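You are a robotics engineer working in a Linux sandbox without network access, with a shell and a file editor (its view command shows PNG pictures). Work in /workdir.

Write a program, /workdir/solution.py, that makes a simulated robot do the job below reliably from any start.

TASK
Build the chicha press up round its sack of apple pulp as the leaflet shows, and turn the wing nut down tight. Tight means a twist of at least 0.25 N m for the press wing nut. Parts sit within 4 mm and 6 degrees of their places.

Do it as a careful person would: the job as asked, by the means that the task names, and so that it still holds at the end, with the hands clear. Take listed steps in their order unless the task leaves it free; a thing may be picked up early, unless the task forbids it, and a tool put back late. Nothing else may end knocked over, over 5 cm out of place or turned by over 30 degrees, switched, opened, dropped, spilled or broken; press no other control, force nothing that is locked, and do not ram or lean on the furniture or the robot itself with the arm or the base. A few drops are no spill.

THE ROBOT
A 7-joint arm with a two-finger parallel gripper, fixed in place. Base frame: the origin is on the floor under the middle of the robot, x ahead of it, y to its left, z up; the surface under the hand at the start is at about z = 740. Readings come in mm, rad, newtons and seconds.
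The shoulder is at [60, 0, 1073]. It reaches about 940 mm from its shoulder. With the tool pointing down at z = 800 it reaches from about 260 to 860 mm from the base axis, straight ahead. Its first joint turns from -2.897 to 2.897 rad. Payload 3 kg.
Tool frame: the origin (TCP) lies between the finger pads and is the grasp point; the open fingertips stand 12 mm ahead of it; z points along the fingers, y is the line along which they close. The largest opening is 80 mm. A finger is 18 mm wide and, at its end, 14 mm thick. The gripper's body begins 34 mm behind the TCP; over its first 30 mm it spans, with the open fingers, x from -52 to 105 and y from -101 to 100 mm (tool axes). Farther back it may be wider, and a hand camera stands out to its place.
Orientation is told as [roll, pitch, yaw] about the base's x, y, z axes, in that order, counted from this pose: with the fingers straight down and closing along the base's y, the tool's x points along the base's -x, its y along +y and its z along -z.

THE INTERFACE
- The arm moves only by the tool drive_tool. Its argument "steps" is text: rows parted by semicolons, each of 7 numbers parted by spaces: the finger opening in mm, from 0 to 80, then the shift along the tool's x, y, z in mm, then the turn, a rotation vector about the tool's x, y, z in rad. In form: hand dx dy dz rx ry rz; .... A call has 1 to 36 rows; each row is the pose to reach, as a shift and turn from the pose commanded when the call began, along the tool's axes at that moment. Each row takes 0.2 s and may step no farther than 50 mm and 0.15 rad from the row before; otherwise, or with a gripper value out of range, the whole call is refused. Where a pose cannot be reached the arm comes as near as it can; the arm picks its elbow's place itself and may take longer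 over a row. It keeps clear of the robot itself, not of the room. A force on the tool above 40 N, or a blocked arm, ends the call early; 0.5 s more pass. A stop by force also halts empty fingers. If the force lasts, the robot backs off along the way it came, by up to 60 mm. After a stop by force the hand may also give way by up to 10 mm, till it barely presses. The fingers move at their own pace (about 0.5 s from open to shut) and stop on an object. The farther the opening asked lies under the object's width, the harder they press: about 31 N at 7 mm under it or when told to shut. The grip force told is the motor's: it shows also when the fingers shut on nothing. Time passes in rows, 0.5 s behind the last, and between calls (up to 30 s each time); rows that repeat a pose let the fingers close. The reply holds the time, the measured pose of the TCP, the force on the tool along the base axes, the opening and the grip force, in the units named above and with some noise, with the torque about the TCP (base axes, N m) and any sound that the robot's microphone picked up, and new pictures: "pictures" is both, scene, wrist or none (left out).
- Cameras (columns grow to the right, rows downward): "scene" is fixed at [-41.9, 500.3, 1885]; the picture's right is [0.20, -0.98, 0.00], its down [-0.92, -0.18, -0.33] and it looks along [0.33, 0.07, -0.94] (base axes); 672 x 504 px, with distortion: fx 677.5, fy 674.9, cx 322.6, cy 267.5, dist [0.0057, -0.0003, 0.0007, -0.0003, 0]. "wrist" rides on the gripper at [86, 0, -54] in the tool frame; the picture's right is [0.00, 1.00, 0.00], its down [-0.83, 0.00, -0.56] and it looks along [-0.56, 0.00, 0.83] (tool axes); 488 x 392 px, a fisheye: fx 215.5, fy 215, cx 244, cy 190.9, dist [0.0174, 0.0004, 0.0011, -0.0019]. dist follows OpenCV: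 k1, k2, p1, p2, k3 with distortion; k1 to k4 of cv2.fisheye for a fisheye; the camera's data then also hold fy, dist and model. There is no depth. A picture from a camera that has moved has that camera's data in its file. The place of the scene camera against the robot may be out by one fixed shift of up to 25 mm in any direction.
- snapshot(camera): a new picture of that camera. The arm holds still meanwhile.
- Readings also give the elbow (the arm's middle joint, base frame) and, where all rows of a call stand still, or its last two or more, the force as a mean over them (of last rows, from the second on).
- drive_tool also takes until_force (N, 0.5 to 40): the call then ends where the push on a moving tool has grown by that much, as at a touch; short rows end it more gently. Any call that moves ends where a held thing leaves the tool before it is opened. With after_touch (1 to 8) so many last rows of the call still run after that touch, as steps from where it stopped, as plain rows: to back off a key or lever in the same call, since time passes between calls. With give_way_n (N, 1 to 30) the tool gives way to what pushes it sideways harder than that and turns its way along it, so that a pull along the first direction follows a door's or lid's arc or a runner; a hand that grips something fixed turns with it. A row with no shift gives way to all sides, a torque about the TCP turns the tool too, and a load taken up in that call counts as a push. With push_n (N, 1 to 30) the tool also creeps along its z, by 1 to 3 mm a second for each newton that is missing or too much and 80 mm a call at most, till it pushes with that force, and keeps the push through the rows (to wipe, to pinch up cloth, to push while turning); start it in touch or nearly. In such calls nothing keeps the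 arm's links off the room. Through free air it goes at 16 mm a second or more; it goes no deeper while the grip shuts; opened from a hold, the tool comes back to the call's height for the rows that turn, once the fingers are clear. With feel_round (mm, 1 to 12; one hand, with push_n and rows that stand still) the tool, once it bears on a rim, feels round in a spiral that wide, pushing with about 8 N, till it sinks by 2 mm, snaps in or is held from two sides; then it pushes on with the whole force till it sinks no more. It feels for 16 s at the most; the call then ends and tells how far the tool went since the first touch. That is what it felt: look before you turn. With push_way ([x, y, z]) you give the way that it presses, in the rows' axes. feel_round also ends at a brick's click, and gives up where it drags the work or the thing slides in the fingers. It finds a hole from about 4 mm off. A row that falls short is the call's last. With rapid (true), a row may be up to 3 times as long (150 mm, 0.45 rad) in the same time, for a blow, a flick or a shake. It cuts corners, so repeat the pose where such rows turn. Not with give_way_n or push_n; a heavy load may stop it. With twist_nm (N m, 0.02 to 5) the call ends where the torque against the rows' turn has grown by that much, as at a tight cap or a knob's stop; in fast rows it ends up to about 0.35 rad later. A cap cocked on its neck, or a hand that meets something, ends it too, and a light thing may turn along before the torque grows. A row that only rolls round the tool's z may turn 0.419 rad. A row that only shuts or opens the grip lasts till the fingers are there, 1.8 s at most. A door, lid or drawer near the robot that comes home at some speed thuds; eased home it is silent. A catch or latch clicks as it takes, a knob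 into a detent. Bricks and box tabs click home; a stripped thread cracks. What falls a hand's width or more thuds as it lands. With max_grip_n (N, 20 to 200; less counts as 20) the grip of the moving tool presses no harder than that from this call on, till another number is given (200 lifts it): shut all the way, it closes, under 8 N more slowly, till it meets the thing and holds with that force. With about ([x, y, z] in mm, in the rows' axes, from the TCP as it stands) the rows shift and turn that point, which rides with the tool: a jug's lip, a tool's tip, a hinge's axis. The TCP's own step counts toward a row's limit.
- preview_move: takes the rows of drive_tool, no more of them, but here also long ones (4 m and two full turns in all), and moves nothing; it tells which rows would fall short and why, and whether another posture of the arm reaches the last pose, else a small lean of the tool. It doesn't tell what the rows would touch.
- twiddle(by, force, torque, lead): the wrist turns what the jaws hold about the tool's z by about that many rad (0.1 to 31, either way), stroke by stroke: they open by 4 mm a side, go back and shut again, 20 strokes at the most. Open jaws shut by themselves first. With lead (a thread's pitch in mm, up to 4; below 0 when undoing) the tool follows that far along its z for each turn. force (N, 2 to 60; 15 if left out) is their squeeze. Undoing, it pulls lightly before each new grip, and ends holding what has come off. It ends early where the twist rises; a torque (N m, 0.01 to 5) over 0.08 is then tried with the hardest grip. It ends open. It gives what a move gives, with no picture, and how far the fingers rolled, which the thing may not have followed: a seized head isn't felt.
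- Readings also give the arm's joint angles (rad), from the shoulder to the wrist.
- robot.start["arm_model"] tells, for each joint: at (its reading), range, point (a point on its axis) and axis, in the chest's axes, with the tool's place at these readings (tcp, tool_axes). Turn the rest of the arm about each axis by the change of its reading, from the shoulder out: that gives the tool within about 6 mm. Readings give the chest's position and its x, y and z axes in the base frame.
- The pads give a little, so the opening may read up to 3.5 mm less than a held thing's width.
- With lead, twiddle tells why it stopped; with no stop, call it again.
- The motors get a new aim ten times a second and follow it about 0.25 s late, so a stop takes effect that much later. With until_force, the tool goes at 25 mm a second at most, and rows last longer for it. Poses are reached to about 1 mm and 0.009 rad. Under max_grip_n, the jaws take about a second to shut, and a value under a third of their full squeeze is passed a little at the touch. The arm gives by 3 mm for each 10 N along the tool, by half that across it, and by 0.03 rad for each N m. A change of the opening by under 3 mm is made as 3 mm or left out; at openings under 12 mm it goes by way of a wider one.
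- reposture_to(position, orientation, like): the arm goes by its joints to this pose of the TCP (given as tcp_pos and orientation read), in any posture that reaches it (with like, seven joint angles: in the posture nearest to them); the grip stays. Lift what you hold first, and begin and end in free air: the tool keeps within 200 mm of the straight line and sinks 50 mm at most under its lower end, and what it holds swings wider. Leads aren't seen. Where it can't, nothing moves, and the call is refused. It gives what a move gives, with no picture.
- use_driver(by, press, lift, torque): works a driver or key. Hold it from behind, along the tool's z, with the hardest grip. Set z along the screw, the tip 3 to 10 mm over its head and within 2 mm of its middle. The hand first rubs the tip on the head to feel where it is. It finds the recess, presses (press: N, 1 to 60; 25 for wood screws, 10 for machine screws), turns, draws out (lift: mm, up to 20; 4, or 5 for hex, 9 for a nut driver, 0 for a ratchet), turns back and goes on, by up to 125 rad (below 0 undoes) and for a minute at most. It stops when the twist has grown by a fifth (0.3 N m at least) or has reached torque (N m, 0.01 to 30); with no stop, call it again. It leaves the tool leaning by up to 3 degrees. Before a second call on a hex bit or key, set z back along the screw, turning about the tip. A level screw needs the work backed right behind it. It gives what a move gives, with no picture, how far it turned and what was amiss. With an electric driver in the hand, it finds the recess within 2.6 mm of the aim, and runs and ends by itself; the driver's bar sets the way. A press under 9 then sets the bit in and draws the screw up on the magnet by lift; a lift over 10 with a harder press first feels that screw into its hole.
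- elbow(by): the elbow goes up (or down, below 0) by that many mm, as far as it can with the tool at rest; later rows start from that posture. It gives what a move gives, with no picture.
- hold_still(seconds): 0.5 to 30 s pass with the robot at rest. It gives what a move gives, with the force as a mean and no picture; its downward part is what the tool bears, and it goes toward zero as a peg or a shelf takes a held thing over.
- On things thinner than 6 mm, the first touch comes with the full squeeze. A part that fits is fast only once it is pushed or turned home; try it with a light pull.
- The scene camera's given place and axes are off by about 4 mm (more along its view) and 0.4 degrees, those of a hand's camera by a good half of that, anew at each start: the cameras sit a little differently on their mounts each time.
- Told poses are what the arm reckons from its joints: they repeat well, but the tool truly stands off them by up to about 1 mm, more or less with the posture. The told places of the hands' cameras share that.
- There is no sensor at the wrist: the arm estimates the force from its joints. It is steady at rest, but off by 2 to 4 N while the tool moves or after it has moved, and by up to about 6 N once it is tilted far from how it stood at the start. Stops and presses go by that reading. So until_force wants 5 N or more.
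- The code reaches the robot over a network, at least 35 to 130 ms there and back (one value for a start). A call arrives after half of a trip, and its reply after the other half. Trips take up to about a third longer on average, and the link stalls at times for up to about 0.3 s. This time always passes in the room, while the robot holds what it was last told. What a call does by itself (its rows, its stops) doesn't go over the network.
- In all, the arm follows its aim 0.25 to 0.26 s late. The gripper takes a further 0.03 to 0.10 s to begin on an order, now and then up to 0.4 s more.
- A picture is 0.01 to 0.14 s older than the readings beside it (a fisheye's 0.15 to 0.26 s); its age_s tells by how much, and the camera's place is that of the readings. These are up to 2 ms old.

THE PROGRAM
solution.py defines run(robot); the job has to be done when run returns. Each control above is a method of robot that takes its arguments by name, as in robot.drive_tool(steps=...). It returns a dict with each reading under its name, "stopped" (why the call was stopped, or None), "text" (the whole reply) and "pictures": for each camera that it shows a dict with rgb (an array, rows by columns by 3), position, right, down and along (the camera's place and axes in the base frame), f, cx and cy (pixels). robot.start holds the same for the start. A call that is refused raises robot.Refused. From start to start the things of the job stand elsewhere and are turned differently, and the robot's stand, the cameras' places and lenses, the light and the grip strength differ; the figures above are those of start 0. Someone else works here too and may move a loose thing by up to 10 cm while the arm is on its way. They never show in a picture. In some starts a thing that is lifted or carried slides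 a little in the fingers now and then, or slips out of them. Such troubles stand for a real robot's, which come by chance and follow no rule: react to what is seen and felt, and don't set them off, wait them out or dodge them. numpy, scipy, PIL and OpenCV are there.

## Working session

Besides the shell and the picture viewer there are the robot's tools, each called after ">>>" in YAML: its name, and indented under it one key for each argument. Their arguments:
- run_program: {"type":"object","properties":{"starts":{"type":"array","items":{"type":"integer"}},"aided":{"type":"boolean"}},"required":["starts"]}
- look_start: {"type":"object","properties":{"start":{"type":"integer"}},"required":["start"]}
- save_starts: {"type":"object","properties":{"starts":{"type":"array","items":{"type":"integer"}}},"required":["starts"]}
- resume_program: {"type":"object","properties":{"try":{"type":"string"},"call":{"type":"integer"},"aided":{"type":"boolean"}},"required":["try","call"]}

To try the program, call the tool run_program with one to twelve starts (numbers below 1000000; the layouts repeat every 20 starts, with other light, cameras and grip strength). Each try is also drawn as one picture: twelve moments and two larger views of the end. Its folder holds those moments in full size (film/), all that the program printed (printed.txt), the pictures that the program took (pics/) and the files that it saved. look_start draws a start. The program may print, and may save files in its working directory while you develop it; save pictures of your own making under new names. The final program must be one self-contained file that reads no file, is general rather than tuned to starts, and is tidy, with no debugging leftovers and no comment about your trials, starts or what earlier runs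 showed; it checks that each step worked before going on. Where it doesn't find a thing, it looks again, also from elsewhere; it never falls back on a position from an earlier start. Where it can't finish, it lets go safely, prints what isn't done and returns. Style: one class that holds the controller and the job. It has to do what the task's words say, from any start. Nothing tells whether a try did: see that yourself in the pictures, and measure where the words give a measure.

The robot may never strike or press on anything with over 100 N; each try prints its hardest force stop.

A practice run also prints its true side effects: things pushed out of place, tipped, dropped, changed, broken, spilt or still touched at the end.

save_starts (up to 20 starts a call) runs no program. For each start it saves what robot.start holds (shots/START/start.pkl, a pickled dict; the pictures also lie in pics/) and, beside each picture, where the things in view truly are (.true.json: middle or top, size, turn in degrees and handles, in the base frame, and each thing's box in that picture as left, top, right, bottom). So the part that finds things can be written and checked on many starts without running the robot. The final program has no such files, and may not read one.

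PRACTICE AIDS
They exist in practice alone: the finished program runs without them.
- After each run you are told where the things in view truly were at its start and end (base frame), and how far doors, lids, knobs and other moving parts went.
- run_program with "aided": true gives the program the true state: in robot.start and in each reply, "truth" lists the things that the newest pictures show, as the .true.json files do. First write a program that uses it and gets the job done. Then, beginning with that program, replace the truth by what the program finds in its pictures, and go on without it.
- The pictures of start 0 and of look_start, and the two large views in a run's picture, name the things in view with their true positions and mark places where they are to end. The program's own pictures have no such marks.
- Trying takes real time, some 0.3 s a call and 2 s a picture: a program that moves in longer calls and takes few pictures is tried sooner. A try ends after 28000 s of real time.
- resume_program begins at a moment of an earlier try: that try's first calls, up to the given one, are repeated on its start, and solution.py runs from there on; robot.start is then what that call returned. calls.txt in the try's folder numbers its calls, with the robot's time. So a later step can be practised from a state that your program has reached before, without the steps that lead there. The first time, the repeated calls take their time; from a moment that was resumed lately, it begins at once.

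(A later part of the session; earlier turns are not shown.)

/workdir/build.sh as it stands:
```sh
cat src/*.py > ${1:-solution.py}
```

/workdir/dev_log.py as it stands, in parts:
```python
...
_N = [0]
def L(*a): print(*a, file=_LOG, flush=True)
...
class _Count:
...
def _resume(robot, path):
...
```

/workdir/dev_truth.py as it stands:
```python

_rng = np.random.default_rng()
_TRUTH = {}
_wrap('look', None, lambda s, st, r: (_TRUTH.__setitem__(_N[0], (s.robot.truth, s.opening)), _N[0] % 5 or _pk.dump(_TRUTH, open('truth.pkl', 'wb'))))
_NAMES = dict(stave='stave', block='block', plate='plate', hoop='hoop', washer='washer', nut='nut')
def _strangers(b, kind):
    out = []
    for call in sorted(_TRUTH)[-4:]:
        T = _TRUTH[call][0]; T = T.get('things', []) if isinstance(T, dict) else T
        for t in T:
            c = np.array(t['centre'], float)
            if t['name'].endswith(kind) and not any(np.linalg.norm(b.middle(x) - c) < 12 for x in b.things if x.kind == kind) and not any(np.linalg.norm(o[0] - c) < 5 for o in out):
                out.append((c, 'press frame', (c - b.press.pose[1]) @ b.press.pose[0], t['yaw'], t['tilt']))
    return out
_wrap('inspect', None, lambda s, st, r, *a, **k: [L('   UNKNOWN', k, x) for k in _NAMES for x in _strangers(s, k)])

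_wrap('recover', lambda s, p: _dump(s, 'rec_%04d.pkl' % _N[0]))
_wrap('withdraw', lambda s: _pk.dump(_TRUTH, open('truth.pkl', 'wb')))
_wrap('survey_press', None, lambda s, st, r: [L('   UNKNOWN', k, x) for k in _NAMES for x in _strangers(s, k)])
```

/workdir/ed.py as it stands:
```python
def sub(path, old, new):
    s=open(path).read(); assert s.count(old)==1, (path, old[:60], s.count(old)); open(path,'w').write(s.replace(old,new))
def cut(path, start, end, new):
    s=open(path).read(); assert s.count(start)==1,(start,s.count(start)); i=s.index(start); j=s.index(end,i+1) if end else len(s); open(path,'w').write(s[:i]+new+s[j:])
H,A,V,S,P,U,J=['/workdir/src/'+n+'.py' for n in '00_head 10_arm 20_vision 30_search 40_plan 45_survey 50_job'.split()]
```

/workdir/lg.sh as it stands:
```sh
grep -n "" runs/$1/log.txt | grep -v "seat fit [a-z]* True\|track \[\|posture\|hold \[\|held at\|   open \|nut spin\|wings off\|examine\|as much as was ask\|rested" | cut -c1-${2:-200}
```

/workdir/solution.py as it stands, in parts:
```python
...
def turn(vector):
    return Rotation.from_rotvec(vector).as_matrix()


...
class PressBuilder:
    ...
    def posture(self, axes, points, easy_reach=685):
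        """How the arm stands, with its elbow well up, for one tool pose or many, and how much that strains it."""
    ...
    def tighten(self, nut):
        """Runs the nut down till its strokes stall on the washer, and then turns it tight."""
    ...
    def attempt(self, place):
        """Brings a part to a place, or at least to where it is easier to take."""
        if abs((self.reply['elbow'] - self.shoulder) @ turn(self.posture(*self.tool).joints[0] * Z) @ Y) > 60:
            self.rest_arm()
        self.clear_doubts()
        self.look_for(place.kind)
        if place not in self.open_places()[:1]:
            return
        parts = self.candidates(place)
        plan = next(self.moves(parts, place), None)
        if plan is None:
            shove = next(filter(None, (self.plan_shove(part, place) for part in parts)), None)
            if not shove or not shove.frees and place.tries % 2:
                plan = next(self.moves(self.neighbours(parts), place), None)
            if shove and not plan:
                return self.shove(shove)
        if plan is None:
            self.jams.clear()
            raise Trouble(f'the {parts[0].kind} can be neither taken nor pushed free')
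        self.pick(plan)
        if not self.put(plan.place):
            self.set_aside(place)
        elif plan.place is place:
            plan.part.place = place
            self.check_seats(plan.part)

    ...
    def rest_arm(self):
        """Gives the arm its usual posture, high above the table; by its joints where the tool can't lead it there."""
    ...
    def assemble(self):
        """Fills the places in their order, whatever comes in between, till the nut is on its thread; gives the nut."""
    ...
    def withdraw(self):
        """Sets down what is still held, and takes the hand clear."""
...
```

```bash
cd /workdir && bash lg.sh 035_start158 220 | tail -50; cat o1.txt
```

```text
24:PICK block [741.6 295.5 762.5] park cost 0.0 w22 open 35 tilt 0/0 drop 0 call 319 t 716.2 cpu 111
25:   straight [ 0.4  0.1 -0.7 -0.   0.6  0.1 -0.3] -> [ 0.  0. -0. -0.  0.  0.  0.] calls 2 secs 2.6 
28:   way in [-45.  -77.9   0. ] rise 7
29:   way in [-26. -15.   0.] rise 7
35:   put True call 338  true [('block', array([-0. ,  0.3, -0.5]), -136.0, 0)]
36:DRAG stave [672.4 406.  745.5] [  17.6 -108.6    0. ] frees True tilt 14 cost 0.1 call 338 cpu 124
40: inspect [687.8 317.3 747.1] before: missing stave:1 | low []
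41:   straight [-0.3  0.1  0.4 -0.  -0.4  0.   0.2] -> [-0.  0.  0. -0. -0.  0.  0.] calls 1 secs 1.3 
42:   straight [ 0.4  0.1 -0.5 -0.   0.4  0.  -0.2] -> [-0. -0.  0. -0. -0.  0.  0.] calls 2 secs 2.4 
43:   -> missing  | low [] call 361
44:SHOVE stave [688.4 319.3 745.5] [  16.5 -108.8    0. ] frees True tilt 20 cost 3.5 call 361 cpu 140
45:   straight [-0.4  0.1  0.7  0.  -0.6 -0.   0.3] -> [-0. -0.  0.  0. -0. -0.  0.] calls 2 secs 2.5 
47: inspect [704.6 201.5 745.6] before: missing stave:1 | low []
48:   straight [ 0.3  0.  -0.4 -0.   0.3  0.  -0.2] -> [ 0.  0. -0. -0.  0.  0. -0.] calls 1 secs 1.4 
49:   straight [ 0.5  0.1 -0.6 -0.   0.4  0.1 -0.3] -> [ 0. -0.  0. -0.  0.  0. -0.] calls 2 secs 2.5 
50:   -> missing  | low [] call 388
51:PICK stave [694.6 215.2 745.5] park cost 13.3 w32 open 45 tilt 30/60 drop 0 call 388 t 910.1 cpu 148
54:   way in [-30.   0.   0.] rise 8
57:   put False call 397  true [('stave', array([0.8, 2.2, 1. ]), -179.0, 90)]
58:  set aside call 397
59:   put False call 397  true [('stave', array([0.8, 2.2, 1. ]), -179.0, 90)]
60:   put False call 397  true [('stave', array([0.8, 2.2, 1. ]), -179.0, 90)]
65:   put True call 408  true [('stave', array([ 2. , -1.7, -0.5]), -152.0, 0)]
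66:PICK stave [370.  239.7 797.5]  cost 5.6 w32 open 45 tilt 8/8 drop 13 call 408 t 962.6 cpu 158
67:Traceback (most recent call last):
68:  File "solution.py", line 2267, in run
69:    b.tighten(b.assemble()); b.withdraw(); L('END', _N[0], b.reply['time'])
70:              ~~~~~~~~~~^^
71:  File "solution.py", line 2101, in assemble
72:    (self.recover if upset else self.attempt)(place)
73:    ~~~~~~~~~~~~~~~~~~~~~~~~~~~~~~~~~~~~~~~~~^^^^^^^
74:  File "solution.py", line 2057, in attempt
75:    self.pick(plan)
76:    ~~~~~~~~~^^^^^^
77:  File "solution.py", line 2151, in g
78:    try: r = f(self, *a, **k)
79:             ~^^^^^^^^^^^^^^^
80:  File "solution.py", line 1628, in pick
81:    self.travel(self.above(plan.start.tool, 80), plan.start.opening)
82:    ~~~~~~~~~~~^^^^^^^^^^^^^^^^^^^^^^^^^^^^^^^^^^^^^^^^^^^^^^^^^^^^^
83:  File "solution.py", line 2151, in g
84:    try: r = f(self, *a, **k)
85:             ~^^^^^^^^^^^^^^^
86:  File "solution.py", line 595, in travel
87:    stopped = self.drive(over + down)
88:  File "solution.py", line 396, in drive
89:    if np.linalg.norm(rows[0][:3]) > 50 or np.linalg.norm(rows[0][3:]) > 0.15:
90:                      ~~~~^^^
91:IndexError: list index out of range
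92:
0 0 [-166.  -62.    5.] r739 19s stave DRAG([ 68. -41.] tilt 25 11s) stave PARK(10 w32 t30,59 z1 4s) s5(t8 w32 d13)
0 1 [-153. -338.   16.] r853 23s stave DRAG([ 97. -52.] tilt 31 12s) stave SHOVE([110.   3.] tilt 26 3s) stave PARK(7 w11 t29,59 z1 4s) s5(t8 w32 d13)
0 2 [-159. -282.   16.] r827 8s stave PARK(13 w11 t30,59 z1 4s) s5(t8 w32 d13)
1 0 [-151. -313.    5.] r857 21s stave DRAG([24. 18.] tilt 22 13s) stave PARK(16 w32 t29,59 z1 4s) s5(t8 w32 d13)
1 1 [  49. -406.   16.] r783 9s stave PARK(12 w11 t30,59 z1 5s) s5(t8 w32 d13)
1 2 [ 186. -329.    5.] r643 8s stave PARK(12 w32 t29,59 z1 4s) s5(t8 w32 d13)
2 0 [  73. -413.    6.] r804 9s stave PARK(11 w32 t30,59 z1 5s) s5(t7 w32 d13)
2 1 [ 153. -105.    6.] r527 8s stave PARK(9 w32 t45,45 z1 5s) s5(t7 w32 d13)
2 2 [ 226. -270.    6.] r599 8s stave PARK(10 w32 t30,59 z1 4s) s5(t7 w32 d13)
3 0 [ 234. -243.    5.] r499 9s stave PARK(10 w32 t45,45 z1 5s) s5(t8 w32 d13)
3 1 [ 232. -254.    5.] r509 9s stave PARK(9 w32 t45,45 z1 5s) s5(t8 w32 d13)
3 2 [ 228. -238.    5.] r497 8s stave PARK(10 w32 t30,59 z1 4s) s5(t8 w32 d13)
4 0 [163. -69.   6.] r495 9s stave PARK(10 w32 t30,59 z1 5s) s5(t7 w32 d13)
4 1 [  73. -415.    6.] r836 12s stave SHOVE([101.  44.] tilt 38 3s) stave PARK(10 w32 t30,59 z1 4s) s5(t7 w32 d13)
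4 2 [ 135. -282.   16.] r689 8s stave PARK(7 w11 t30,59 z1 4s) s5(t7 w32 d13)
5 0 [-182. -373.    5.] r840 9s stave PARK(12 w32 t30,59 z1 5s) s5(t8 w32 d13)
5 1 [ 115. -138.    5.] r467 8s stave PARK(1 w32 t0,0 z0 0s) stave PARK(8 w32 t44,45 z1 4s) s5(t8 w32 d13)
5 2 [ 175. -429.   16.] r610 0s s8(t45 w11 d0)
6 0 [-109.  114.    5.] r647 10s stave PARK(5 w32 t14,15 z0 1s) stave PARK(10 w32 t29,59 z1 4s) s5(t8 w32 d13)
6 1 [ 227. -338.    5.] r675 8s stave PARK(10 w32 t29,59 z1 4s) s5(t8 w32 d13)
6 2 [  68. -432.    5.] r835 6s stave PARK(10 w32 t30,59 z1 3s) s5(t8 w32 d13)
7 0 [141. -75.   5.] r444 60s stave SHOVE([-29.   7.] tilt 14 24s) stave DRAG([70.  1.] tilt 10 28s) stave PARK(10 w32 t30,59 z1 4s) s5(t8 w32 d13)
7 1 [ 186. -249.   16.] r569 0s s8(t45 w11 d0)
7 2 [ 185. -330.   16.] r644 0s s11(t60 w11 d9)
8 0 [  11. -394.    5.] r762 6s stave PARK(14 w32 t30,59 z1 3s) s5(t8 w32 d13)
8 1 [ -75. -403.    5.] r834 6s stave PARK(11 w32 t30,59 z1 3s) s5(t8 w32 d13)
8 2 [   4. -414.    5.] r780 6s stave PARK(13 w32 t30,59 z1 3s) s5(t8 w32 d13)
9 0 [ 211. -138.    5.] r509 8s stave PARK(8 w32 t45,45 z1 4s) s5(t8 w32 d13)
9 1 [ 212. -213.    5.] r569 8s stave PARK(12 w32 t29,59 z1 4s) s5(t8 w32 d13)
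9 2 [  -5. -422.   16.] r865 10s stave DRAG([87. 50.] tilt 39 3s) stave PARK(8 w11 t30,59 z1 4s) s5(t8 w32 d13)
10 0 [-211.  -14.    6.] r692 10s stave PARK(5 w32 t15,15 z0 1s) stave PARK(13 w32 t30,59 z1 5s) s5(t7 w32 d13)
10 1 [200.  78.   6.] r293 9s stave PARK(0 w32 t0,0 z0 0s) stave PARK(13 w32 t30,59 z1 5s) s5(t7 w32 d13)
10 2 [156. -78.   6.] r437 25s stave SHOVE([-16. -25.] tilt 0 9s) stave SHOVE([50. -2.] tilt 28 9s) stave PARK(10 w32 t29,59 z1 4s) s5(t7 w32 d13)
11 0 [-149. -206.    5.] r786 7s stave PARK(2 w32 t0,0 z0 0s) stave PARK(10 w32 t29,59 z1 3s) s5(t8 w32 d13)
11 1 [-163. -223.    5.] r807 25s stave DRAG([29. 28.] tilt 14 13s) washer PARK(1 w56 t10,10 z1 5s) stave PARK(7 w32 t0,0 z0 1s) stave PARK(10 w32 t29,59 z1 3s) s5(t8 w32 d13)
11 2 [202.  49.   5.] r360 7s stave PARK(13 w32 t45,45 z1 4s) s5(t8 w32 d13)
12 0 [ 108. -370.    5.] r608 9s stave PARK(10 w32 t30,59 z1 4s) s5(t8 w32 d13)
12 1 [ 153. -106.    5.] r418 9s stave PARK(12 w32 t30,59 z1 5s) s5(t8 w32 d13)
12 2 [ -96. -421.    5.] r795 8s stave PARK(10 w32 t45,44 z1 4s) s5(t8 w32 d13)
13 0 [-178. -127.    5.] r656 17s stave SHOVE([  36. -104.] tilt 14 9s) stave PARK(19 w32 t30,59 z1 4s) s5(t8 w32 d13)
13 1 [ 47. 281.   5.] r525 8s stave PARK(14 w32 t29,59 z1 4s) s5(t8 w32 d13)
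13 2 [  40. -395.   16.] r564 0s s8(t45 w11 d0)
14 0 [-168. -349.    6.] r799 11s stave SHOVE([ 87. -67.] tilt 19 3s) stave PARK(10 w32 t30,59 z1 4s) s5(t7 w32 d13)
14 1 [-170. -351.    6.] r802 8s stave PARK(10 w32 t30,59 z1 4s) s5(t7 w32 d13)
14 2 [202.  61.  16.] r413 8s stave PARK(8 w11 t45,45 z1 5s) s5(t7 w32 d13)
15 0 [ 240. -322.    6.] r668 8s stave PARK(10 w32 t29,59 z1 4s) s5(t7 w32 d13)
15 1 [-148. -422.    6.] r935 21s stave STUCK
15 2 [ 109. -455.    6.] r836 6s stave PARK(9 w32 t45,45 z1 3s) s5(t7 w32 d13)
16 0 [206. -57.   5.] r364 8s stave PARK(8 w32 t45,45 z1 4s) s5(t8 w32 d13)
16 1 [234.  -6.   5.] r306 7s stave PARK(9 w32 t45,45 z1 3s) s5(t8 w32 d13)
16 2 [ -29. -389.    5.] r769 7s stave PARK(11 w32 t45,45 z1 4s) s5(t8 w32 d13)
17 0 [-224. -353.    5.] r939 20s stave STUCK
17 1 [-179. -319.    5.] r882 14s stave DRAG([ -5. 110.] tilt 36 6s) stave PARK(11 w32 t30,59 z1 4s) s5(t8 w32 d13)
17 2 [ -49. -427.    5.] r862 3s stave DRAG([92. 60.] tilt 31 3s) s15(t45 w32 d15)
18 0 [ 238. -225.    6.] r590 9s stave PARK(12 w32 t45,45 z1 4s) s5(t7 w32 d13)
18 1 [-157. -448.    6.] r989 17s stave STUCK
18 2 [ 223. -312.    6.] r677 9s stave PARK(12 w32 t30,59 z1 4s) s5(t7 w32 d13)
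19 0 [-156. -406.    5.] r836 10s stave PARK(15 w32 t30,59 z1 6s) s5(t8 w32 d13)
19 1 [-181.   13.    5.] r678 25s stave DRAG([  40. -102.] tilt 31 24s) stave PARK(7 w32 t14,14 z0 1s) s15(t45 w32 d15)
19 2 [-231.  -65.    5.] r744 1s stave PARK(1 w32 t0,0 z0 1s) s15(t45 w32 d15)
```

```bash
cd /workdir && sed -n 51,67p runs/035_start158/log.txt | cut -c1-220; tail -16 runs/035_start158/calls.txt; ls runs/035_start158; cat runs/035_start158/printed.txt | tail
```

```text
PICK stave [694.6 215.2 745.5] park cost 13.3 w32 open 45 tilt 30/60 drop 0 call 388 t 910.1 cpu 148
   track [-0.4 -0.5  0. ] [-0.   0.  -0.1] rate 0.90  true [('stave', array([ 0.8,  1.3, -0.5]), -179.0, 90)]
   track [ 0.3 -0.2  0. ] [-0.   0.  -0.1] rate 0.91  true [('stave', array([ 0.5,  1.5, -0.5]), -179.0, 90)]
   way in [-30.   0.   0.] rise 8
   hold [-1.7  0.   0.4] [ 0.3  2.5 -0.1] rate 0.88 call 397  true [('stave', array([0.8, 2.2, 1. ]), -179.0, 90)]
   held at 31.1 joints [-0.   0.7  0.3  1.9  0.7  0.6  1.2]
   put False call 397  true [('stave', array([0.8, 2.2, 1. ]), -179.0, 90)]
  set aside call 397
   put False call 397  true [('stave', array([0.8, 2.2, 1. ]), -179.0, 90)]
   put False call 397  true [('stave', array([0.8, 2.2, 1. ]), -179.0, 90)]
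   (posture) [-2.6 -0.9  2.6  0.   0.2 -0.2 -0.2] 403
   hold [-0.4 -0.1  1.7] [-0.  -4.   0.2] rate 0.76 call 404  true [('stave', array([-0.3,  0.9, -2. ]), -152.0, 7)]
     call 406 drive_tool stopped in row 8: the force on the tool changed by as much as was aske [] F [0.8, 1.9, 1.5]
   open 37 at [363.3 252.9 826.8] F [0.8, 1.9, 1.5] call 406
   put True call 408  true [('stave', array([ 2. , -1.7, -0.5]), -152.0, 0)]
PICK stave [370.  239.7 797.5]  cost 5.6 w32 open 45 tilt 8/8 drop 13 call 408 t 962.6 cpu 158
Traceback (most recent call last):
394 927.1 s drive_tool
395 928.3 s drive_tool
396 930.6 s drive_tool
397 930.7 s snapshot
398 938.6 s drive_tool
399 942.2 s drive_tool
400 946.4 s drive_tool
401 954.0 s drive_tool
402 955.3 s drive_tool
403 956.7 s drive_tool
404 956.8 s snapshot
405 958.0 s drive_tool
406 960.1 s drive_tool
407 961.2 s drive_tool
408 962.6 s drive_tool
409 969.6 s drive_tool
calls.txt
film
film.png
log.txt
pics
printed.txt
solution.py
state_0236.pkl
state_0251.pkl
state_0275.pkl
state_0299.pkl
state_0319.pkl
state_0338.pkl
state_0361.pkl
state_0388.pkl
state_0408.pkl
truth.pkl
```

View /workdir/runs/035_start158/film.png

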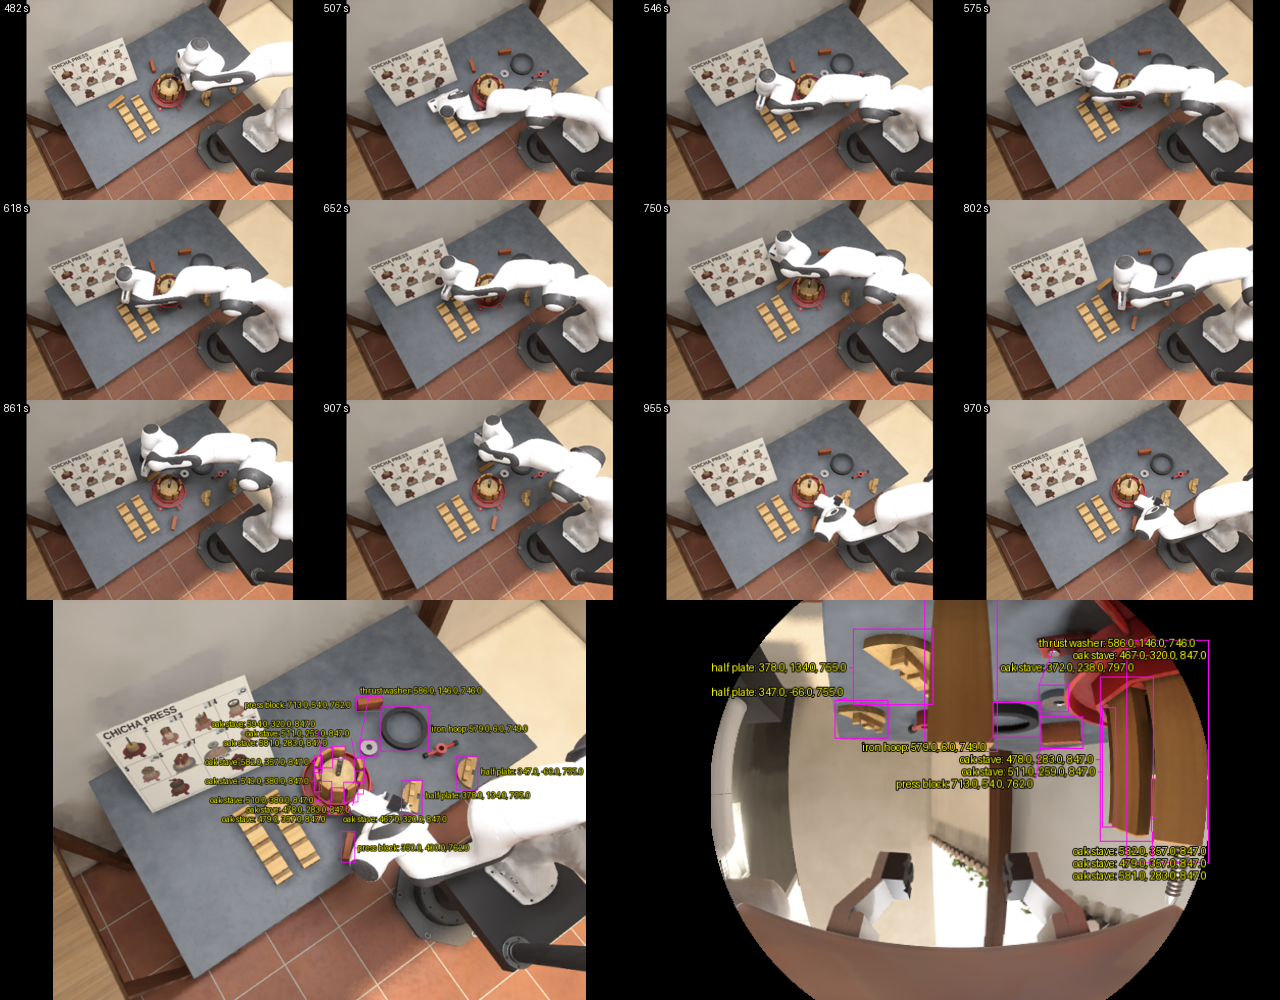

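```bash
cd /workdir && python - <<'EOF'
from ed import *
sub(A, "            if np.linalg.norm(rows[0][:3]) > 50 or np.linalg.norm(rows[0][3:]) > 0.15:\n", "            if not rows or np.linalg.norm(rows[0][:3]) > 50 or np.linalg.norm(rows[0][3:]) > 0.15:\n")
sub(J, """        if abs((self.reply['elbow'] - self.shoulder) @ turn(self.posture(*self.tool).joints[0] * Z) @ Y) > 60:
            self.rest_arm()
""", """        sideways = turn(self.posture(*self.tool).joints[0] * Z) @ Y
        if abs((self.reply['elbow'] - self.shoulder) @ sideways) > 60 or abs(self.joints[2]) > 1.8:
            self.rest_arm()
""")
EOF
cat > dev_r.py <<'EOF'

def run(robot):
    try:
        b=_resume(_Count(robot),'/workdir/runs/035_start158/state_0408.pkl')
        L(b.joints, b.tool[1], b.reply['elbow'])
        f = b.note
        def note(r):
            x = f(r); L('      call', _N[0], b.tool[1], b.joints, [l for l in r['text'].split('\n') if 'short' in l or 'limit' in l]); return x
        b.note = note
        try: b.rest_arm()
        except Trouble as e: L('trouble', e)
        L(b.joints, b.tool[1], b.posture(*b.tool).joints)
        b.note = f
        b.tighten(b.assemble()); b.withdraw(); L('END', _N[0], b.reply['time'])
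    except Exception:
        L(_tb.format_exc())
EOF
bash build.sh && cat dev_log.py dev_truth.py dev_r.py >> solution.py; grep -h "posture)" runs/03[13]*/log.txt | awk '{print}' | tr -d '[]' | awk '($4>1.5||$4<-1.5)' | wc -l;  grep -c "posture)" runs/03[13]*/log.txt; grep "posture)" runs/03[13]*/log.txt | tr -d '[]' | awk '($5>1.5||$5<-1.5)' | head -40
```

```text
163
runs/031_start114/log.txt:15
runs/031_start120/log.txt:25
runs/031_start121/log.txt:9
runs/031_start122/log.txt:10
runs/031_start124/log.txt:3
runs/031_start125/log.txt:54
runs/031_start126/log.txt:11
runs/031_start129/log.txt:230
runs/031_start130/log.txt:13
runs/031_start133/log.txt:38
runs/031_start135/log.txt:36
runs/031_start139/log.txt:22
runs/033_start120/log.txt:177
runs/033_start125/log.txt:15
runs/033_start129/log.txt:27
runs/033_start135/log.txt:15
runs/033_start143/log.txt:21
runs/033_start147/log.txt:24
runs/033_start148/log.txt:16
runs/033_start151/log.txt:17
runs/033_start152/log.txt:21
runs/033_start156/log.txt:8
runs/033_start157/log.txt:4
runs/033_start158/log.txt:41
runs/031_start120/log.txt:   (posture) -1.9  0.5  1.9 -0.  -0.4  0.1  0.3 540
runs/031_start124/log.txt:   (posture) -1.4  1.   1.6 -0.1 -1.5  0.3  1.  411
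runs/031_start124/log.txt:   (posture) -1.2  0.7  1.6 -0.1 -0.9  0.3  0.6 418
runs/031_start129/log.txt:   (posture)  2.1 -0.3 -2.   0.1  0.2  0.1 -0.1 498
runs/031_start129/log.txt:   (posture)  2.3 -0.5 -2.3 -0.  -0.4  0.   0.3 507
runs/031_start129/log.txt:   (posture)  2.2 -0.4 -2.1 -0.  -0.2  0.   0.2 514
runs/031_start129/log.txt:   (posture)  2.3 -0.5 -2.2 -0.  -0.3  0.   0.2 516
runs/031_start129/log.txt:   (posture)  2.5  1.2 -2.5 -0.   0.4  0.1 -0.3 518
runs/031_start129/log.txt:   (posture)  2.4  1.6 -2.5 -0.   0.5  0.1 -0.5 520
runs/031_start129/log.txt:   (posture)  2.1  1.4 -2.2 -0.   0.7  0.2 -0.6 522
runs/031_start129/log.txt:   (posture)  1.4  0.5 -1.6 -0.   0.6  0.1 -0.4 524
runs/031_start129/log.txt:   (posture)  1.8  0.5 -1.7 -0.   0.7  0.1 -0.5 898
runs/031_start129/log.txt:   (posture)  2.4 -1.3 -2.2 -0.  -0.7  0.2  0.4 950
runs/031_start129/log.txt:   (posture)  2.5 -1.2 -2.5 -0.  -0.5  0.1  0.3 952
runs/031_start129/log.txt:   (posture)  2.6 -1.2 -2.5 -0.  -0.5  0.1  0.3 954
runs/031_start129/log.txt:   (posture)  2.6 -1.1 -2.6 -0.  -0.4  0.1  0.3 956
runs/031_start129/log.txt:   (posture)  2.3 -0.5 -2.3 -0.  -0.3  0.   0.2 958
runs/031_start129/log.txt:   (posture)  2.2 -0.6 -2.1 -0.  -0.4  0.1  0.3 960
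runs/031_start129/log.txt:   (posture)  2.  -0.8 -1.9 -0.  -0.6  0.1  0.4 962
runs/031_start129/log.txt:   (posture)  1.9 -0.9 -1.8 -0.1 -0.8  0.2  0.5 964
runs/031_start129/log.txt:   (posture)  1.9 -1.1 -1.6 -0.1 -1.   0.4  0.6 966
runs/031_start129/log.txt:   (posture)  2.1 -1.6 -1.9 -0.1 -1.1  0.4  0.6 1398
runs/031_start129/log.txt:   (posture)  2.2 -1.5 -2.  -0.1 -0.9  0.3  0.5 1400
runs/031_start129/log.txt:   (posture)  2.4 -1.3 -2.2 -0.  -0.7  0.2  0.4 1402
runs/031_start129/log.txt:   (posture)  2.6 -1.2 -2.5 -0.  -0.5  0.1  0.3 1404
runs/031_start129/log.txt:   (posture)  2.7 -1.9 -2.4 -0.  -0.7  0.1  0.3 1406
runs/031_start129/log.txt:   (posture)  2.6 -2.  -2.2 -0.1 -0.9  0.2  0.4 1408
runs/031_start129/log.txt:   (posture)  2.5 -2.1 -2.  -0.1 -1.   0.3  0.4 1410
runs/031_start129/log.txt:   (posture)  2.5 -2.2 -1.9 -0.1 -1.2  0.3  0.4 1412
runs/031_start129/log.txt:   (posture)  1.9 -1.2 -1.6 -0.1 -1.   0.4  0.6 1414
runs/031_start129/log.txt:   (posture)  1.9 -1.  -1.7 -0.1 -0.9  0.3  0.6 1416
runs/031_start129/log.txt:   (posture)  2.  -0.8 -1.8 -0.  -0.7  0.2  0.4 1418
runs/031_start129/log.txt:   (posture)  2.1 -0.7 -2.  -0.  -0.5  0.1  0.3 1420
runs/031_start129/log.txt:   (posture)  2.3 -0.5 -2.2 -0.  -0.3  0.   0.2 1422
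runs/031_start129/log.txt:   (posture)  2.2 -0.  -2.2  0.  -0.1 -0.   0.  1424
runs/031_start129/log.txt:   (posture)  2.  -0.2 -2.   0.  -0.3 -0.   0.2 1433
runs/031_start129/log.txt:   (posture)  2.   0.4 -2.  -0.   0.5  0.1 -0.3 1616
runs/031_start129/log.txt:   (posture)  2.3  0.3 -2.2 -0.   0.3  0.  -0.2 1618
runs/031_start129/log.txt:   (posture)  2.5  0.3 -2.4 -0.   0.2  0.  -0.1 1620
runs/031_start129/log.txt:   (posture)  2.5  0.3 -2.5 -0.   0.2  0.  -0.1 1622
```

>>> resume_program:
  try: "035_start158"
  call: 408
  aided: true

```text
start 158: the program ran to its end; ended at 1717 s after 374 calls; force stops 2, the hardest at 40 N; side effects: none; picture: runs/036_start158/film.png
truly, at the start (base frame, mm): oak stave middle [322.0, 330.0, 797.0], turned 161.0 degrees; oak stave middle [638.0, 668.0, 797.0], turned -98.0 degrees; oak stave middle [581.0, 666.0, 797.0], turned 34.0 degrees; oak stave middle [340.0, 583.0, 797.0], turned 51.0 degrees; oak stave middle [347.0, 528.0, 797.0], turned 144.0 degrees; oak stave middle [399.0, 267.0, 797.0], turned -74.0 degrees; oak stave middle [313.0, 441.0, 797.0], turned 84.0 degrees; oak stave middle [341.0, 683.0, 797.0], turned -116.0 degrees; oak stave middle [415.0, 430.0, 797.0], turned -145.0 degrees; oak stave middle [669.0, 480.0, 797.0], turned -120.0 degrees; iron hoop middle [579.0, 6.0, 749.0], turned -95.0 degrees; half plate middle [378.0, 134.0, 755.0], turned -45.0 degrees; press block middle [713.0, 54.0, 762.0], turned -25.0 degrees; half plate middle [347.0, -66.0, 755.0], turned -51.0 degrees; press block middle [742.0, 296.0, 762.0], turned -110.0 degrees; thrust washer middle [586.0, 146.0, 746.0], turned -115.0 degrees
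truly, at the end (base frame, mm): oak stave middle [550.0, 259.0, 847.0], turned 18.0 degrees; oak stave middle [478.0, 283.0, 847.0], turned 126.0 degrees; oak stave middle [467.0, 320.0, 847.0], turned -90.0 degrees; oak stave middle [479.0, 357.0, 847.0], turned -126.0 degrees; oak stave middle [510.0, 380.0, 847.0], turned 18.0 degrees; oak stave middle [581.0, 283.0, 847.0], turned -126.0 degrees; oak stave middle [511.0, 260.0, 847.0], turned 163.0 degrees; oak stave middle [549.0, 380.0, 847.0], turned 162.0 degrees; iron hoop middle [531.0, 320.0, 899.0], turned 22.0 degrees; half plate middle [502.0, 320.0, 880.0], turned 90.0 degrees; press block middle [531.0, 299.0, 911.0], turned 90.0 degrees; half plate middle [559.0, 320.0, 880.0], turned -90.0 degrees; press block middle [529.0, 341.0, 911.0], turned -90.0 degrees; thrust washer middle [530.0, 319.0, 940.0], turned -107.0 degrees; press wing nut middle [530.0, 320.0, 960.0], turned -112.0 degrees; stave rack middle [496.0, 512.0, 753.0], turned -92.0 degrees
Trying again: the stave is not where it was.
```

```bash
cd /workdir && head -24 runs/036_start158/log.txt | cut -c1-220; echo ......; bash lg.sh 036_start158 190 | grep -v "  nut \|   put True\|seated, calls\|centre .* 1 off\|survey press\|straight\|torque grew" | sed -n 10,90p
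```

```text
[ 0.1  0.6  1.   2.3 -1.2  1.7 -3.3] [364.7 255.3 848.1] [279.9, 82.0, 1299.9]
      call 410 [ 391.3  271.6 1050.1] [-1.2  0.9  2.   2.4 -0.8  1.3 -2.4] []
   (posture) [-1.8  1.2  2.  -0.1 -0.8  0.3  0.6] 410
      call 411 [ 391.4  271.4 1050. ] [-1.1  0.9  2.   2.4 -0.8  1.3 -2.4] []
      call 412 [ 391.5  271.6 1049.7] [ 0.1 -0.4  0.5  2.5  0.2  1.  -3.2] []
      call 413 [ 391.5  271.6 1050.1] [ 0.3 -0.4  0.4  2.5  0.2  1.  -3.1] []
      call 414 [ 391.2  271.9 1050.3] [ 0.5 -0.3  0.2  2.5  0.1  1.  -3.1] []
      call 415 [ 390.8  272.3 1050.4] [ 0.7 -0.3 -0.   2.5 -0.   1.  -3. ] []
   straight [-1.8  1.2  2.  -0.1 -0.8  0.3  0.6] -> [ 0.  0. -0. -0. -0.  0.  0.] calls 5 secs 8.2 
   rested [ 0.7 -0.3 -0.   2.5 -0.   1.  -3. ] 6
[ 0.7 -0.3 -0.   2.5 -0.   1.  -3. ] [ 390.8  272.3 1050.4] [ 0.7 -0.3 -0.   2.5  0.   1.  -3. ]
PICK stave [370.  239.7 797.5]  cost 5.6 w32 open 45 tilt 8/8 drop 13 call 415 t 978.7 cpu 6
  !! track the stave is not where it was | call 417
  !! pick the stave is not where it was | call 417
RECOVER held False 45.1 at [371.2 238.1 935.4] call 417
   rested [ 0.5 -0.4  0.3  2.5  0.1  1.  -1.4] 1
 inspect [371.2 238.1 770. ] before: missing stave:1 | low []
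   -> missing stave:1 | low [] call 430
   UNKNOWN stave (array([687., 216., 745.]), 'press frame', array([-156.8,  104. ,    5. ]), 178.0, 90)
   (posture) [-0.6 -0.1  0.6 -0.   0.3  0.  -0.3] 442
scanned, missing  | low [] call 455 cpu 16
PICK stave [686.9 216.2 745.5]  cost 15.6 w32 open 45 tilt 45/45 drop 15 call 455 t 1066.1 cpu 16
   track [-0.3 -0.4  0. ] [0.  0.  0.1] rate 0.88  true [('stave', array([ 0.4,  0.2, -0.5]), 178.0, 90)]
   track [0.  0.2 0. ] [-0. -0. -0.] rate 0.82  true [('stave', array([ 0.4, -0. , -0.5]), 178.0, 90)]
......
13:  !! track the stave is not where it was | call 417
14:  !! pick the stave is not where it was | call 417
15:RECOVER held False 45.1 at [371.2 238.1 935.4] call 417
17: inspect [371.2 238.1 770. ] before: missing stave:1 | low []
18:   -> missing stave:1 | low [] call 430
19:   UNKNOWN stave (array([687., 216., 745.]), 'press frame', array([-156.8,  104. ,    5. ]), 178.0, 90)
21:scanned, missing  | low [] call 455 cpu 16
22:PICK stave [686.9 216.2 745.5]  cost 15.6 w32 open 45 tilt 45/45 drop 15 call 455 t 1066.1 cpu 16
25:   way in [-30.   0.   0.] rise 7
34:PICK hoop [578.9   5.9 749.5]  cost 5.9 w18 open 31 tilt 40/40 drop 1 call 475 t 1104.8 cpu 21
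46:   -> press: open 6 missing  | low [] call 504
48:PICK plate [377.7 133.2 755.5]  cost 4.4 w18 open 31 tilt 4/4 drop 0 call 504 t 1164.6 cpu 27
53:   way in [30.  0.  0.] rise 5
67:   -> press: open 5 missing  | low [] call 538
69:PICK plate [346.1 -66.5 755.5]  cost 5.1 w18 open 31 tilt 10/10 drop 0 call 538 t 1224.8 cpu 30
73:     call 544 drive_tool stopped in row 1: the force on the tool passed its limit at 40 N (the  [] F [2.0, -0.2, -1.2]
74:   way in [30.  0.  0.] rise 7
75:   way in [15. 26.  0.] rise 7
91:   -> press: open 4 missing  | low [] call 566
93:PICK block [350.  399.7 762.5]  cost 0.0 w22 open 35 tilt 0/0 drop 0 call 566 t 1276.6 cpu 33
96:   way in [26. 15.  0.] rise 7
97:   way in [15. 26.  0.] rise 7
115:   -> press: open 3 missing  | low [] call 598
117:PICK block [713.2  54.2 762.5]  cost 0.5 w22 open 35 tilt 0/0 drop 0 call 598 t 1330.4 cpu 37
120:   way in [-60.   0.   0.] rise 7
140:   -> press: open 2 missing  | low [] call 629
142:PICK washer [586.  145.6 746. ]  cost 0.4 w56 open 69 tilt 0/0 drop 0 call 629 t 1381.9 cpu 41
153:PICK nut [449.2 -41.7 754. ]  cost 0.0 w36 open 49 tilt 0/0 drop 0 call 647 t 1411.6 cpu 42
214:TIGHT 781 1716.0
215:END 782 1717.4
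```

```bash
cd /workdir && sed -n '48,56p;69,80p' runs/036_start158/log.txt | cut -c1-260; grep -B4 -A3 "passed its limit" runs/033_*/log.txt runs/036*/log.txt | cut -c1-230 | head -120
```

```text
PICK plate [377.7 133.2 755.5]  cost 4.4 w18 open 31 tilt 4/4 drop 0 call 504 t 1164.6 cpu 27
   straight [-0.7 -0.1  0.7 -0.   0.4  0.1 -0.4] -> [-0.  0.  0. -0. -0. -0.  0.] calls 2 secs 2.6 
   track [0.7 0.7 0. ] [-0.   0.  -0.2] rate 0.74  true [('plate', array([-0.5,  0.2, -0.5]), -45.0, 0)]
   track [-0.1  0.2  0. ] [-0. -0.  0.] rate 0.72  true [('plate', array([-0.4,  0. , -0.5]), -45.0, 0)]
     call 513 drive_tool stopped in row 7: the force on the tool changed by as much as was aske [] F [1.1, -0.2, -0.5]
   way in [30.  0.  0.] rise 5
   hold [-0.2 -0.   0.5] [ 0.5 -0.2  0.1] rate 0.79 call 517  true [('plate', array([-0.7, -0.5, -1.2]), -45.0, 1)]
   held at 17.4 joints [ 0.3  0.1  0.   2.8 -0.1  0.4 -0.3]
   hold [-0.2  0.   0.1] [-0.2  1.3 -0.2] rate 0.69 call 520  true [('plate', array([ 0.5,  0.6, -0.6]), 90.0, 0)]
PICK plate [346.1 -66.5 755.5]  cost 5.1 w18 open 31 tilt 10/10 drop 0 call 538 t 1224.8 cpu 30
   (posture) [ 0.6 -0.  -0.6 -0.  -0.3  0.1  0.2] 539
   track [1.  0.6 0. ] [ 0.  -0.   0.1] rate 0.74  true [('plate', array([-0. , -0.1, -0.5]), -51.0, 0)]
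   track [0.1 0.2 0. ] [-0.  0. -0.] rate 0.77  true [('plate', array([-0.1, -0.3, -0.5]), -51.0, 0)]
     call 544 drive_tool stopped in row 1: the force on the tool passed its limit at 40 N (the  [] F [2.0, -0.2, -1.2]
   way in [30.  0.  0.] rise 7
   way in [15. 26.  0.] rise 7
   hold [-0.2 -0.  -0.6] [-0.1  1.1  0.2] rate 0.73 call 546  true [('plate', array([-0.6, -0.9, -0.7]), -51.0, 0)]
   held at 17.4 joints [ 0.4  0.  -0.5  2.8 -0.3  0.4 -0.5]
   hold [ 0.2 -0.   0. ] [ 0.  -0.3  0. ] rate 0.75 call 548  true [('plate', array([-0.7,  0.7, -1.1]), -89.0, 1)]
   hold [ 0.1 -0.  -0.1] [-0.1  0.1 -0.1] rate 0.81 call 550  true [('plate', array([-0.1, -0.1, -0.9]), -90.0, 0)]
     call 553 drive_tool stopped in row 24: the force on the tool changed by as much as was ask [] F [0.2, -0.2, -1.1]
runs/033_start129/log.txt-  nut spin 3.14 False call 701 t 1427.3 z 226.3 yaw -2.323 q7 0.79 F [-3.4, 5.8, 6.2] T [0.51, 0.57, 0.0] w 35.8
runs/033_start129/log.txt-   open 50 at [ 319.1 -530.2  966.3] F [-3.4, 5.8, 6.2] call 701
runs/033_start129/log.txt-  wings off 0.00 z 208.0 -> 208.9 yaw -2.318
runs/033_start129/log.txt-   (posture) [ 0.7  0.1 -0.8 -0.   0.2  0.  -0.2] 706
runs/033_start129/log.txt:     call 710 drive_tool stopped in row 1: the force on the tool passed its limit at 40 N (the  [] F [0.5, 0.9, -0.3]
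runs/033_start129/log.txt-  nut spin 3.16 False call 711 t 1450.0 z 225.8 yaw -2.339 q7 0.79 F [-1.0, 2.9, 5.5] T [-0.05, 0.25, 0.13] w 35.8
runs/033_start129/log.txt-   open 50 at [ 319.5 -529.9  965.8] F [-1.0, 2.9, 5.5] call 711
runs/033_start129/log.txt-  wings off 0.00 z 207.7 -> 208.0 yaw 0.806
--
runs/033_start143/log.txt-   seated, calls 12  true [(' hoop', array([-0.5, -0.7,  0.5]), 44.0, 0)]
runs/033_start143/log.txt-PICK plate [463.6  68.7 755.5]  cost 4.4 w18 open 31 tilt 4/4 drop 0 call 264 t 542.8 cpu 102
runs/033_start143/log.txt-   track [0.1 2.4 0. ] [0. 0. 0.] rate 0.75  true [('plate', array([ 0.3, -1.1, -0.5]), -26.0, 0)]
runs/033_start143/log.txt-   track [0.1 0.2 0. ] [-0. -0. -0.] rate 0.72  true [('plate', array([ 0.2, -1.3, -0.5]), -26.0, 0)]
runs/033_start143/log.txt:     call 273 drive_tool stopped in row 1: the force on the tool passed its limit at 40 N (the  [] F [-3.1, 0.2, 5.5]
runs/033_start143/log.txt-   hold [ 0.3 -0.  -0.2] [0.1 1.4 0.6] rate 0.77 call 275  true [('plate', array([ 0.5, -1.1, -1.2]), -26.0, 0)]
runs/033_start143/log.txt-   held at 17.1 joints [-0.1  0.2  0.3  2.7 -0.3  0.4 -0.7]
runs/033_start143/log.txt-   hold [-0.   0.   0.1] [-0.1  0.  -0.1] rate 0.59 call 278  true [('plate', array([ 1.2, -0.3, -0.3]), 90.0, 1)]
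--
runs/033_start143/log.txt-  wings off 0.01 z 218.4 -> 218.0 yaw -0.567
runs/033_start143/log.txt-  nut spin 3.13 False call 472 t 902.2 z 234.6 yaw -0.553 q7 1.00 F [1.6, 9.4, 4.4] T [-0.09, -0.06, -0.1] w 35.7
runs/033_start143/log.txt-   open 50 at [478.5 220.6 974.6] F [1.6, 9.4, 4.4] call 472
runs/033_start143/log.txt-  wings off 0.01 z 217.0 -> 217.8 yaw 2.581
runs/033_start143/log.txt:     call 479 drive_tool stopped in row 1: the force on the tool passed its limit at 40 N (the  [] F [-2.2, -0.5, 2.0]
runs/033_start143/log.txt-  nut spin 3.13 False call 480 t 922.2 z 234.7 yaw -0.548 q7 1.02 F [-0.5, 4.1, 6.2] T [0.33, 0.31, -0.15] w 35.7
runs/033_start143/log.txt-   open 50 at [479.2 220.1 974.7] F [-0.5, 4.1, 6.2] call 480
runs/033_start143/log.txt-  wings off 0.03 z 216.9 -> 215.3 yaw -0.580
--
runs/033_start148/log.txt-   seated, calls 11  true [('plate', array([-0. , -0.3, -0.5]), 135.0, 0)]
runs/033_start148/log.txt-PICK plate [571.  111.4 755.5]  cost 4.4 w18 open 31 tilt 4/4 drop 0 call 305 t 592.5 cpu 97
runs/033_start148/log.txt-   track [0.9 0.9 0. ] [ 0.  -0.   0.1] rate 0.78  true [('plate', array([-0.8, -1.3, -0.5]), -55.0, 0)]
runs/033_start148/log.txt-   track [0.1 0.1 0. ] [ 0.  -0.   0.1] rate 0.73  true [('plate', array([-0.8, -1.4, -0.5]), -55.0, 0)]
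runs/033_start148/log.txt:     call 311 drive_tool stopped in row 1: the force on the tool passed its limit at 40 N (the  [] F [-2.8, -0.5, 3.5]
runs/033_start148/log.txt-   open 31 at [573.3 113.8 776.5] F [-2.8, -0.5, 3.5] call 311
runs/033_start148/log.txt-  !! pick the fingers did not close on the plate | call 312
runs/033_start148/log.txt-RECOVER held False 31.5 at [573.2 113.7 776.5] call 312
--
runs/036_start158/log.txt-PICK plate [346.1 -66.5 755.5]  cost 5.1 w18 open 31 tilt 10/10 drop 0 call 538 t 1224.8 cpu 30
runs/036_start158/log.txt-   (posture) [ 0.6 -0.  -0.6 -0.  -0.3  0.1  0.2] 539
runs/036_start158/log.txt-   track [1.  0.6 0. ] [ 0.  -0.   0.1] rate 0.74  true [('plate', array([-0. , -0.1, -0.5]), -51.0, 0)]
runs/036_start158/log.txt-   track [0.1 0.2 0. ] [-0.  0. -0.] rate 0.77  true [('plate', array([-0.1, -0.3, -0.5]), -51.0, 0)]
runs/036_start158/log.txt:     call 544 drive_tool stopped in row 1: the force on the tool passed its limit at 40 N (the  [] F [2.0, -0.2, -1.2]
runs/036_start158/log.txt-   way in [30.  0.  0.] rise 7
runs/036_start158/log.txt-   way in [15. 26.  0.] rise 7
runs/036_start158/log.txt-   hold [-0.2 -0.  -0.6] [-0.1  1.1  0.2] rate 0.73 call 546  true [('plate', array([-0.6, -0.9, -0.7]), -51.0, 0)]
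```

```bash
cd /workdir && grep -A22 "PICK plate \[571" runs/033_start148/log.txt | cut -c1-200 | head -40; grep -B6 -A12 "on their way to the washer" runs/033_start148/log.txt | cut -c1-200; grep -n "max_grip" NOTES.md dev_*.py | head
```

```text
PICK plate [571.  111.4 755.5]  cost 4.4 w18 open 31 tilt 4/4 drop 0 call 305 t 592.5 cpu 97
   track [0.9 0.9 0. ] [ 0.  -0.   0.1] rate 0.78  true [('plate', array([-0.8, -1.3, -0.5]), -55.0, 0)]
   track [0.1 0.1 0. ] [ 0.  -0.   0.1] rate 0.73  true [('plate', array([-0.8, -1.4, -0.5]), -55.0, 0)]
     call 311 drive_tool stopped in row 1: the force on the tool passed its limit at 40 N (the  [] F [-2.8, -0.5, 3.5]
   open 31 at [573.3 113.8 776.5] F [-2.8, -0.5, 3.5] call 311
  !! pick the fingers did not close on the plate | call 312
RECOVER held False 31.5 at [573.2 113.7 776.5] call 312
   rested [ 0.6 -0.1 -0.4  2.2 -0.   1.  -0.4] 1
 inspect [573.2 113.7 770. ] before: missing  | low []
   -> missing  | low [] call 323
PICK plate [570.4 111.7 755.5]  cost 8.1 w18 open 31 tilt 20/20 drop 0 call 323 t 630.9 cpu 100
   track [1.3 1.1 0. ] [ 0.  -0.   0.9] rate 0.75  true [('plate', array([-0.4, -1.1, -0.5]), -55.0, 0)]
   track [-0.  0.  0.] [-0.   0.  -0.8] rate 0.78  true [('plate', array([-0.6, -0.9, -0.5]), -55.0, 0)]
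   hold [ 1.  -0.  -0.5] [0.4 0.7 0.1] rate 0.75 call 332  true [('plate', array([-1.2, -0.8, -1.6]), -55.0, 1)]
   held at 17.4 joints [ 0.3  0.6 -0.1  1.9 -0.1  1.  -0.3]
   hold [-0.2  0.1  0.1] [-0.   0.2 -0.1] rate 0.81 call 334  true [('plate', array([-0. , -0.9, -0.5]), -45.0, 1)]
   hold [ 0.4  0.1 -0.3] [ 0.1 -0.4  0.1] rate 0.81 call 336  true [('plate', array([-0.1, -1.4, -1.3]), -45.0, 0)]
     call 338 drive_tool stopped in row 24: the force on the tool changed by as much as was ask [] F [-1.3, 1.2, 1.4]
   open 23 at [420.7 519.4 902.6] F [-1.3, 1.2, 1.4] call 338
   put True call 340  true [('plate', array([-0.5,  0. , -0.5]), -45.0, 0)]
 survey press 341
   examine [('block', 13, False)] 351
   seat fit plate True [0.2 0.  0.9] [ 0.1  0.3 -0.4] edges 0.58  true [('plate', array([-0. , -0.3, -0.5]), 135.0, 0)]
   seated, calls 11  true [(' hoop', array([-13.6,  13.7, -12.5]), 176.0, 0), ('block', array([ 0.4, -0.3, -0.5]), 135.0, 0)]
PICK washer [300.7 396.4 746. ]  cost 5.7 w56 open 69 tilt 20/20 drop 0 call 406 t 772.0 cpu 117
   (posture) [-0.4  0.   0.1 -0.2 -1.5  0.2  1.2] 409
   track [0.2 0.6 0. ] [-0.  -0.   0.2] rate 0.50  true [('asher', array([ 0.1, -0. , -0. ]), -82.0, 0)]
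   track [0.7 1.1 0. ] [-0.  -0.   0.4] rate 0.50  true [('asher', array([-0.6, -1.1, -0. ]), -82.0, 0)]
     call 413 drive_tool stopped in row 7: the force on the tool changed by as much as was aske [] F [-2.2, 0.8, 1.3]
  !! pick the fingers met something on their way to the washer | call 413
RECOVER held False 68.6 at [299.1 394.7 759.1] call 413
   (posture) [-0.7 -0.1  0.6 -0.   0.3  0.  -0.2] 415
   straight [-0.7 -0.1  0.6 -0.   0.3  0.  -0.2] -> [-0. -0.  0. -0.  0.  0. -0.] calls 2 secs 2.6 
   rested [ 1.  -0.3  0.   2.4  0.   1.   0.1] 3
 survey press 417
   examine [('washer', 15, False)] 427
   seat fit block True [0.5 0.4 0.7] [-0.5 -0.2 -0.2] edges 0.70  true [('block', array([ 0.1,  0. , -0.5]), 135.0, 0)]
   seat fit block True [-0.1  0.1  0.7] [ 0.1  0.2 -0.2] edges 0.72  true [(' hoop', array([-13.6,  13.7, -12.5]), 176.0, 0), ('block', array([ 0.4, -0.3, -0.5]), 135.0, 0)]
   seat fit plate True [-0.2  0.6  0.9] [-0.1 -0.1 -0.8] edges 0.54  true [('plate', array([-0. , -0.3, -1.5]), 135.0, 0)]
   seat fit plate True [-0.8  0.3  0.8] [ 0.5 -0.4  0.1] edges 0.54  true [('plate', array([-0.5,  0. , -1.5]), -45.0, 0)]
   seat fit hoop True [ 1.1 -1.1  1.4] [-0.1  0.1 -0.4] edges 0.83  true [(' hoop', array([ 1.2, -1.1,  0.5]), 176.0, 0), ('block', array([-14.8,  14.9,  12.5]), 135.0, 0), ('block', array([ 15.2, -15
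   centre block 1 off [0.3 0.6 0. ] -0.2 deg call 427  true [('block', array([-0.3, -0.6, -0.5]), 135.0, 0)]
```

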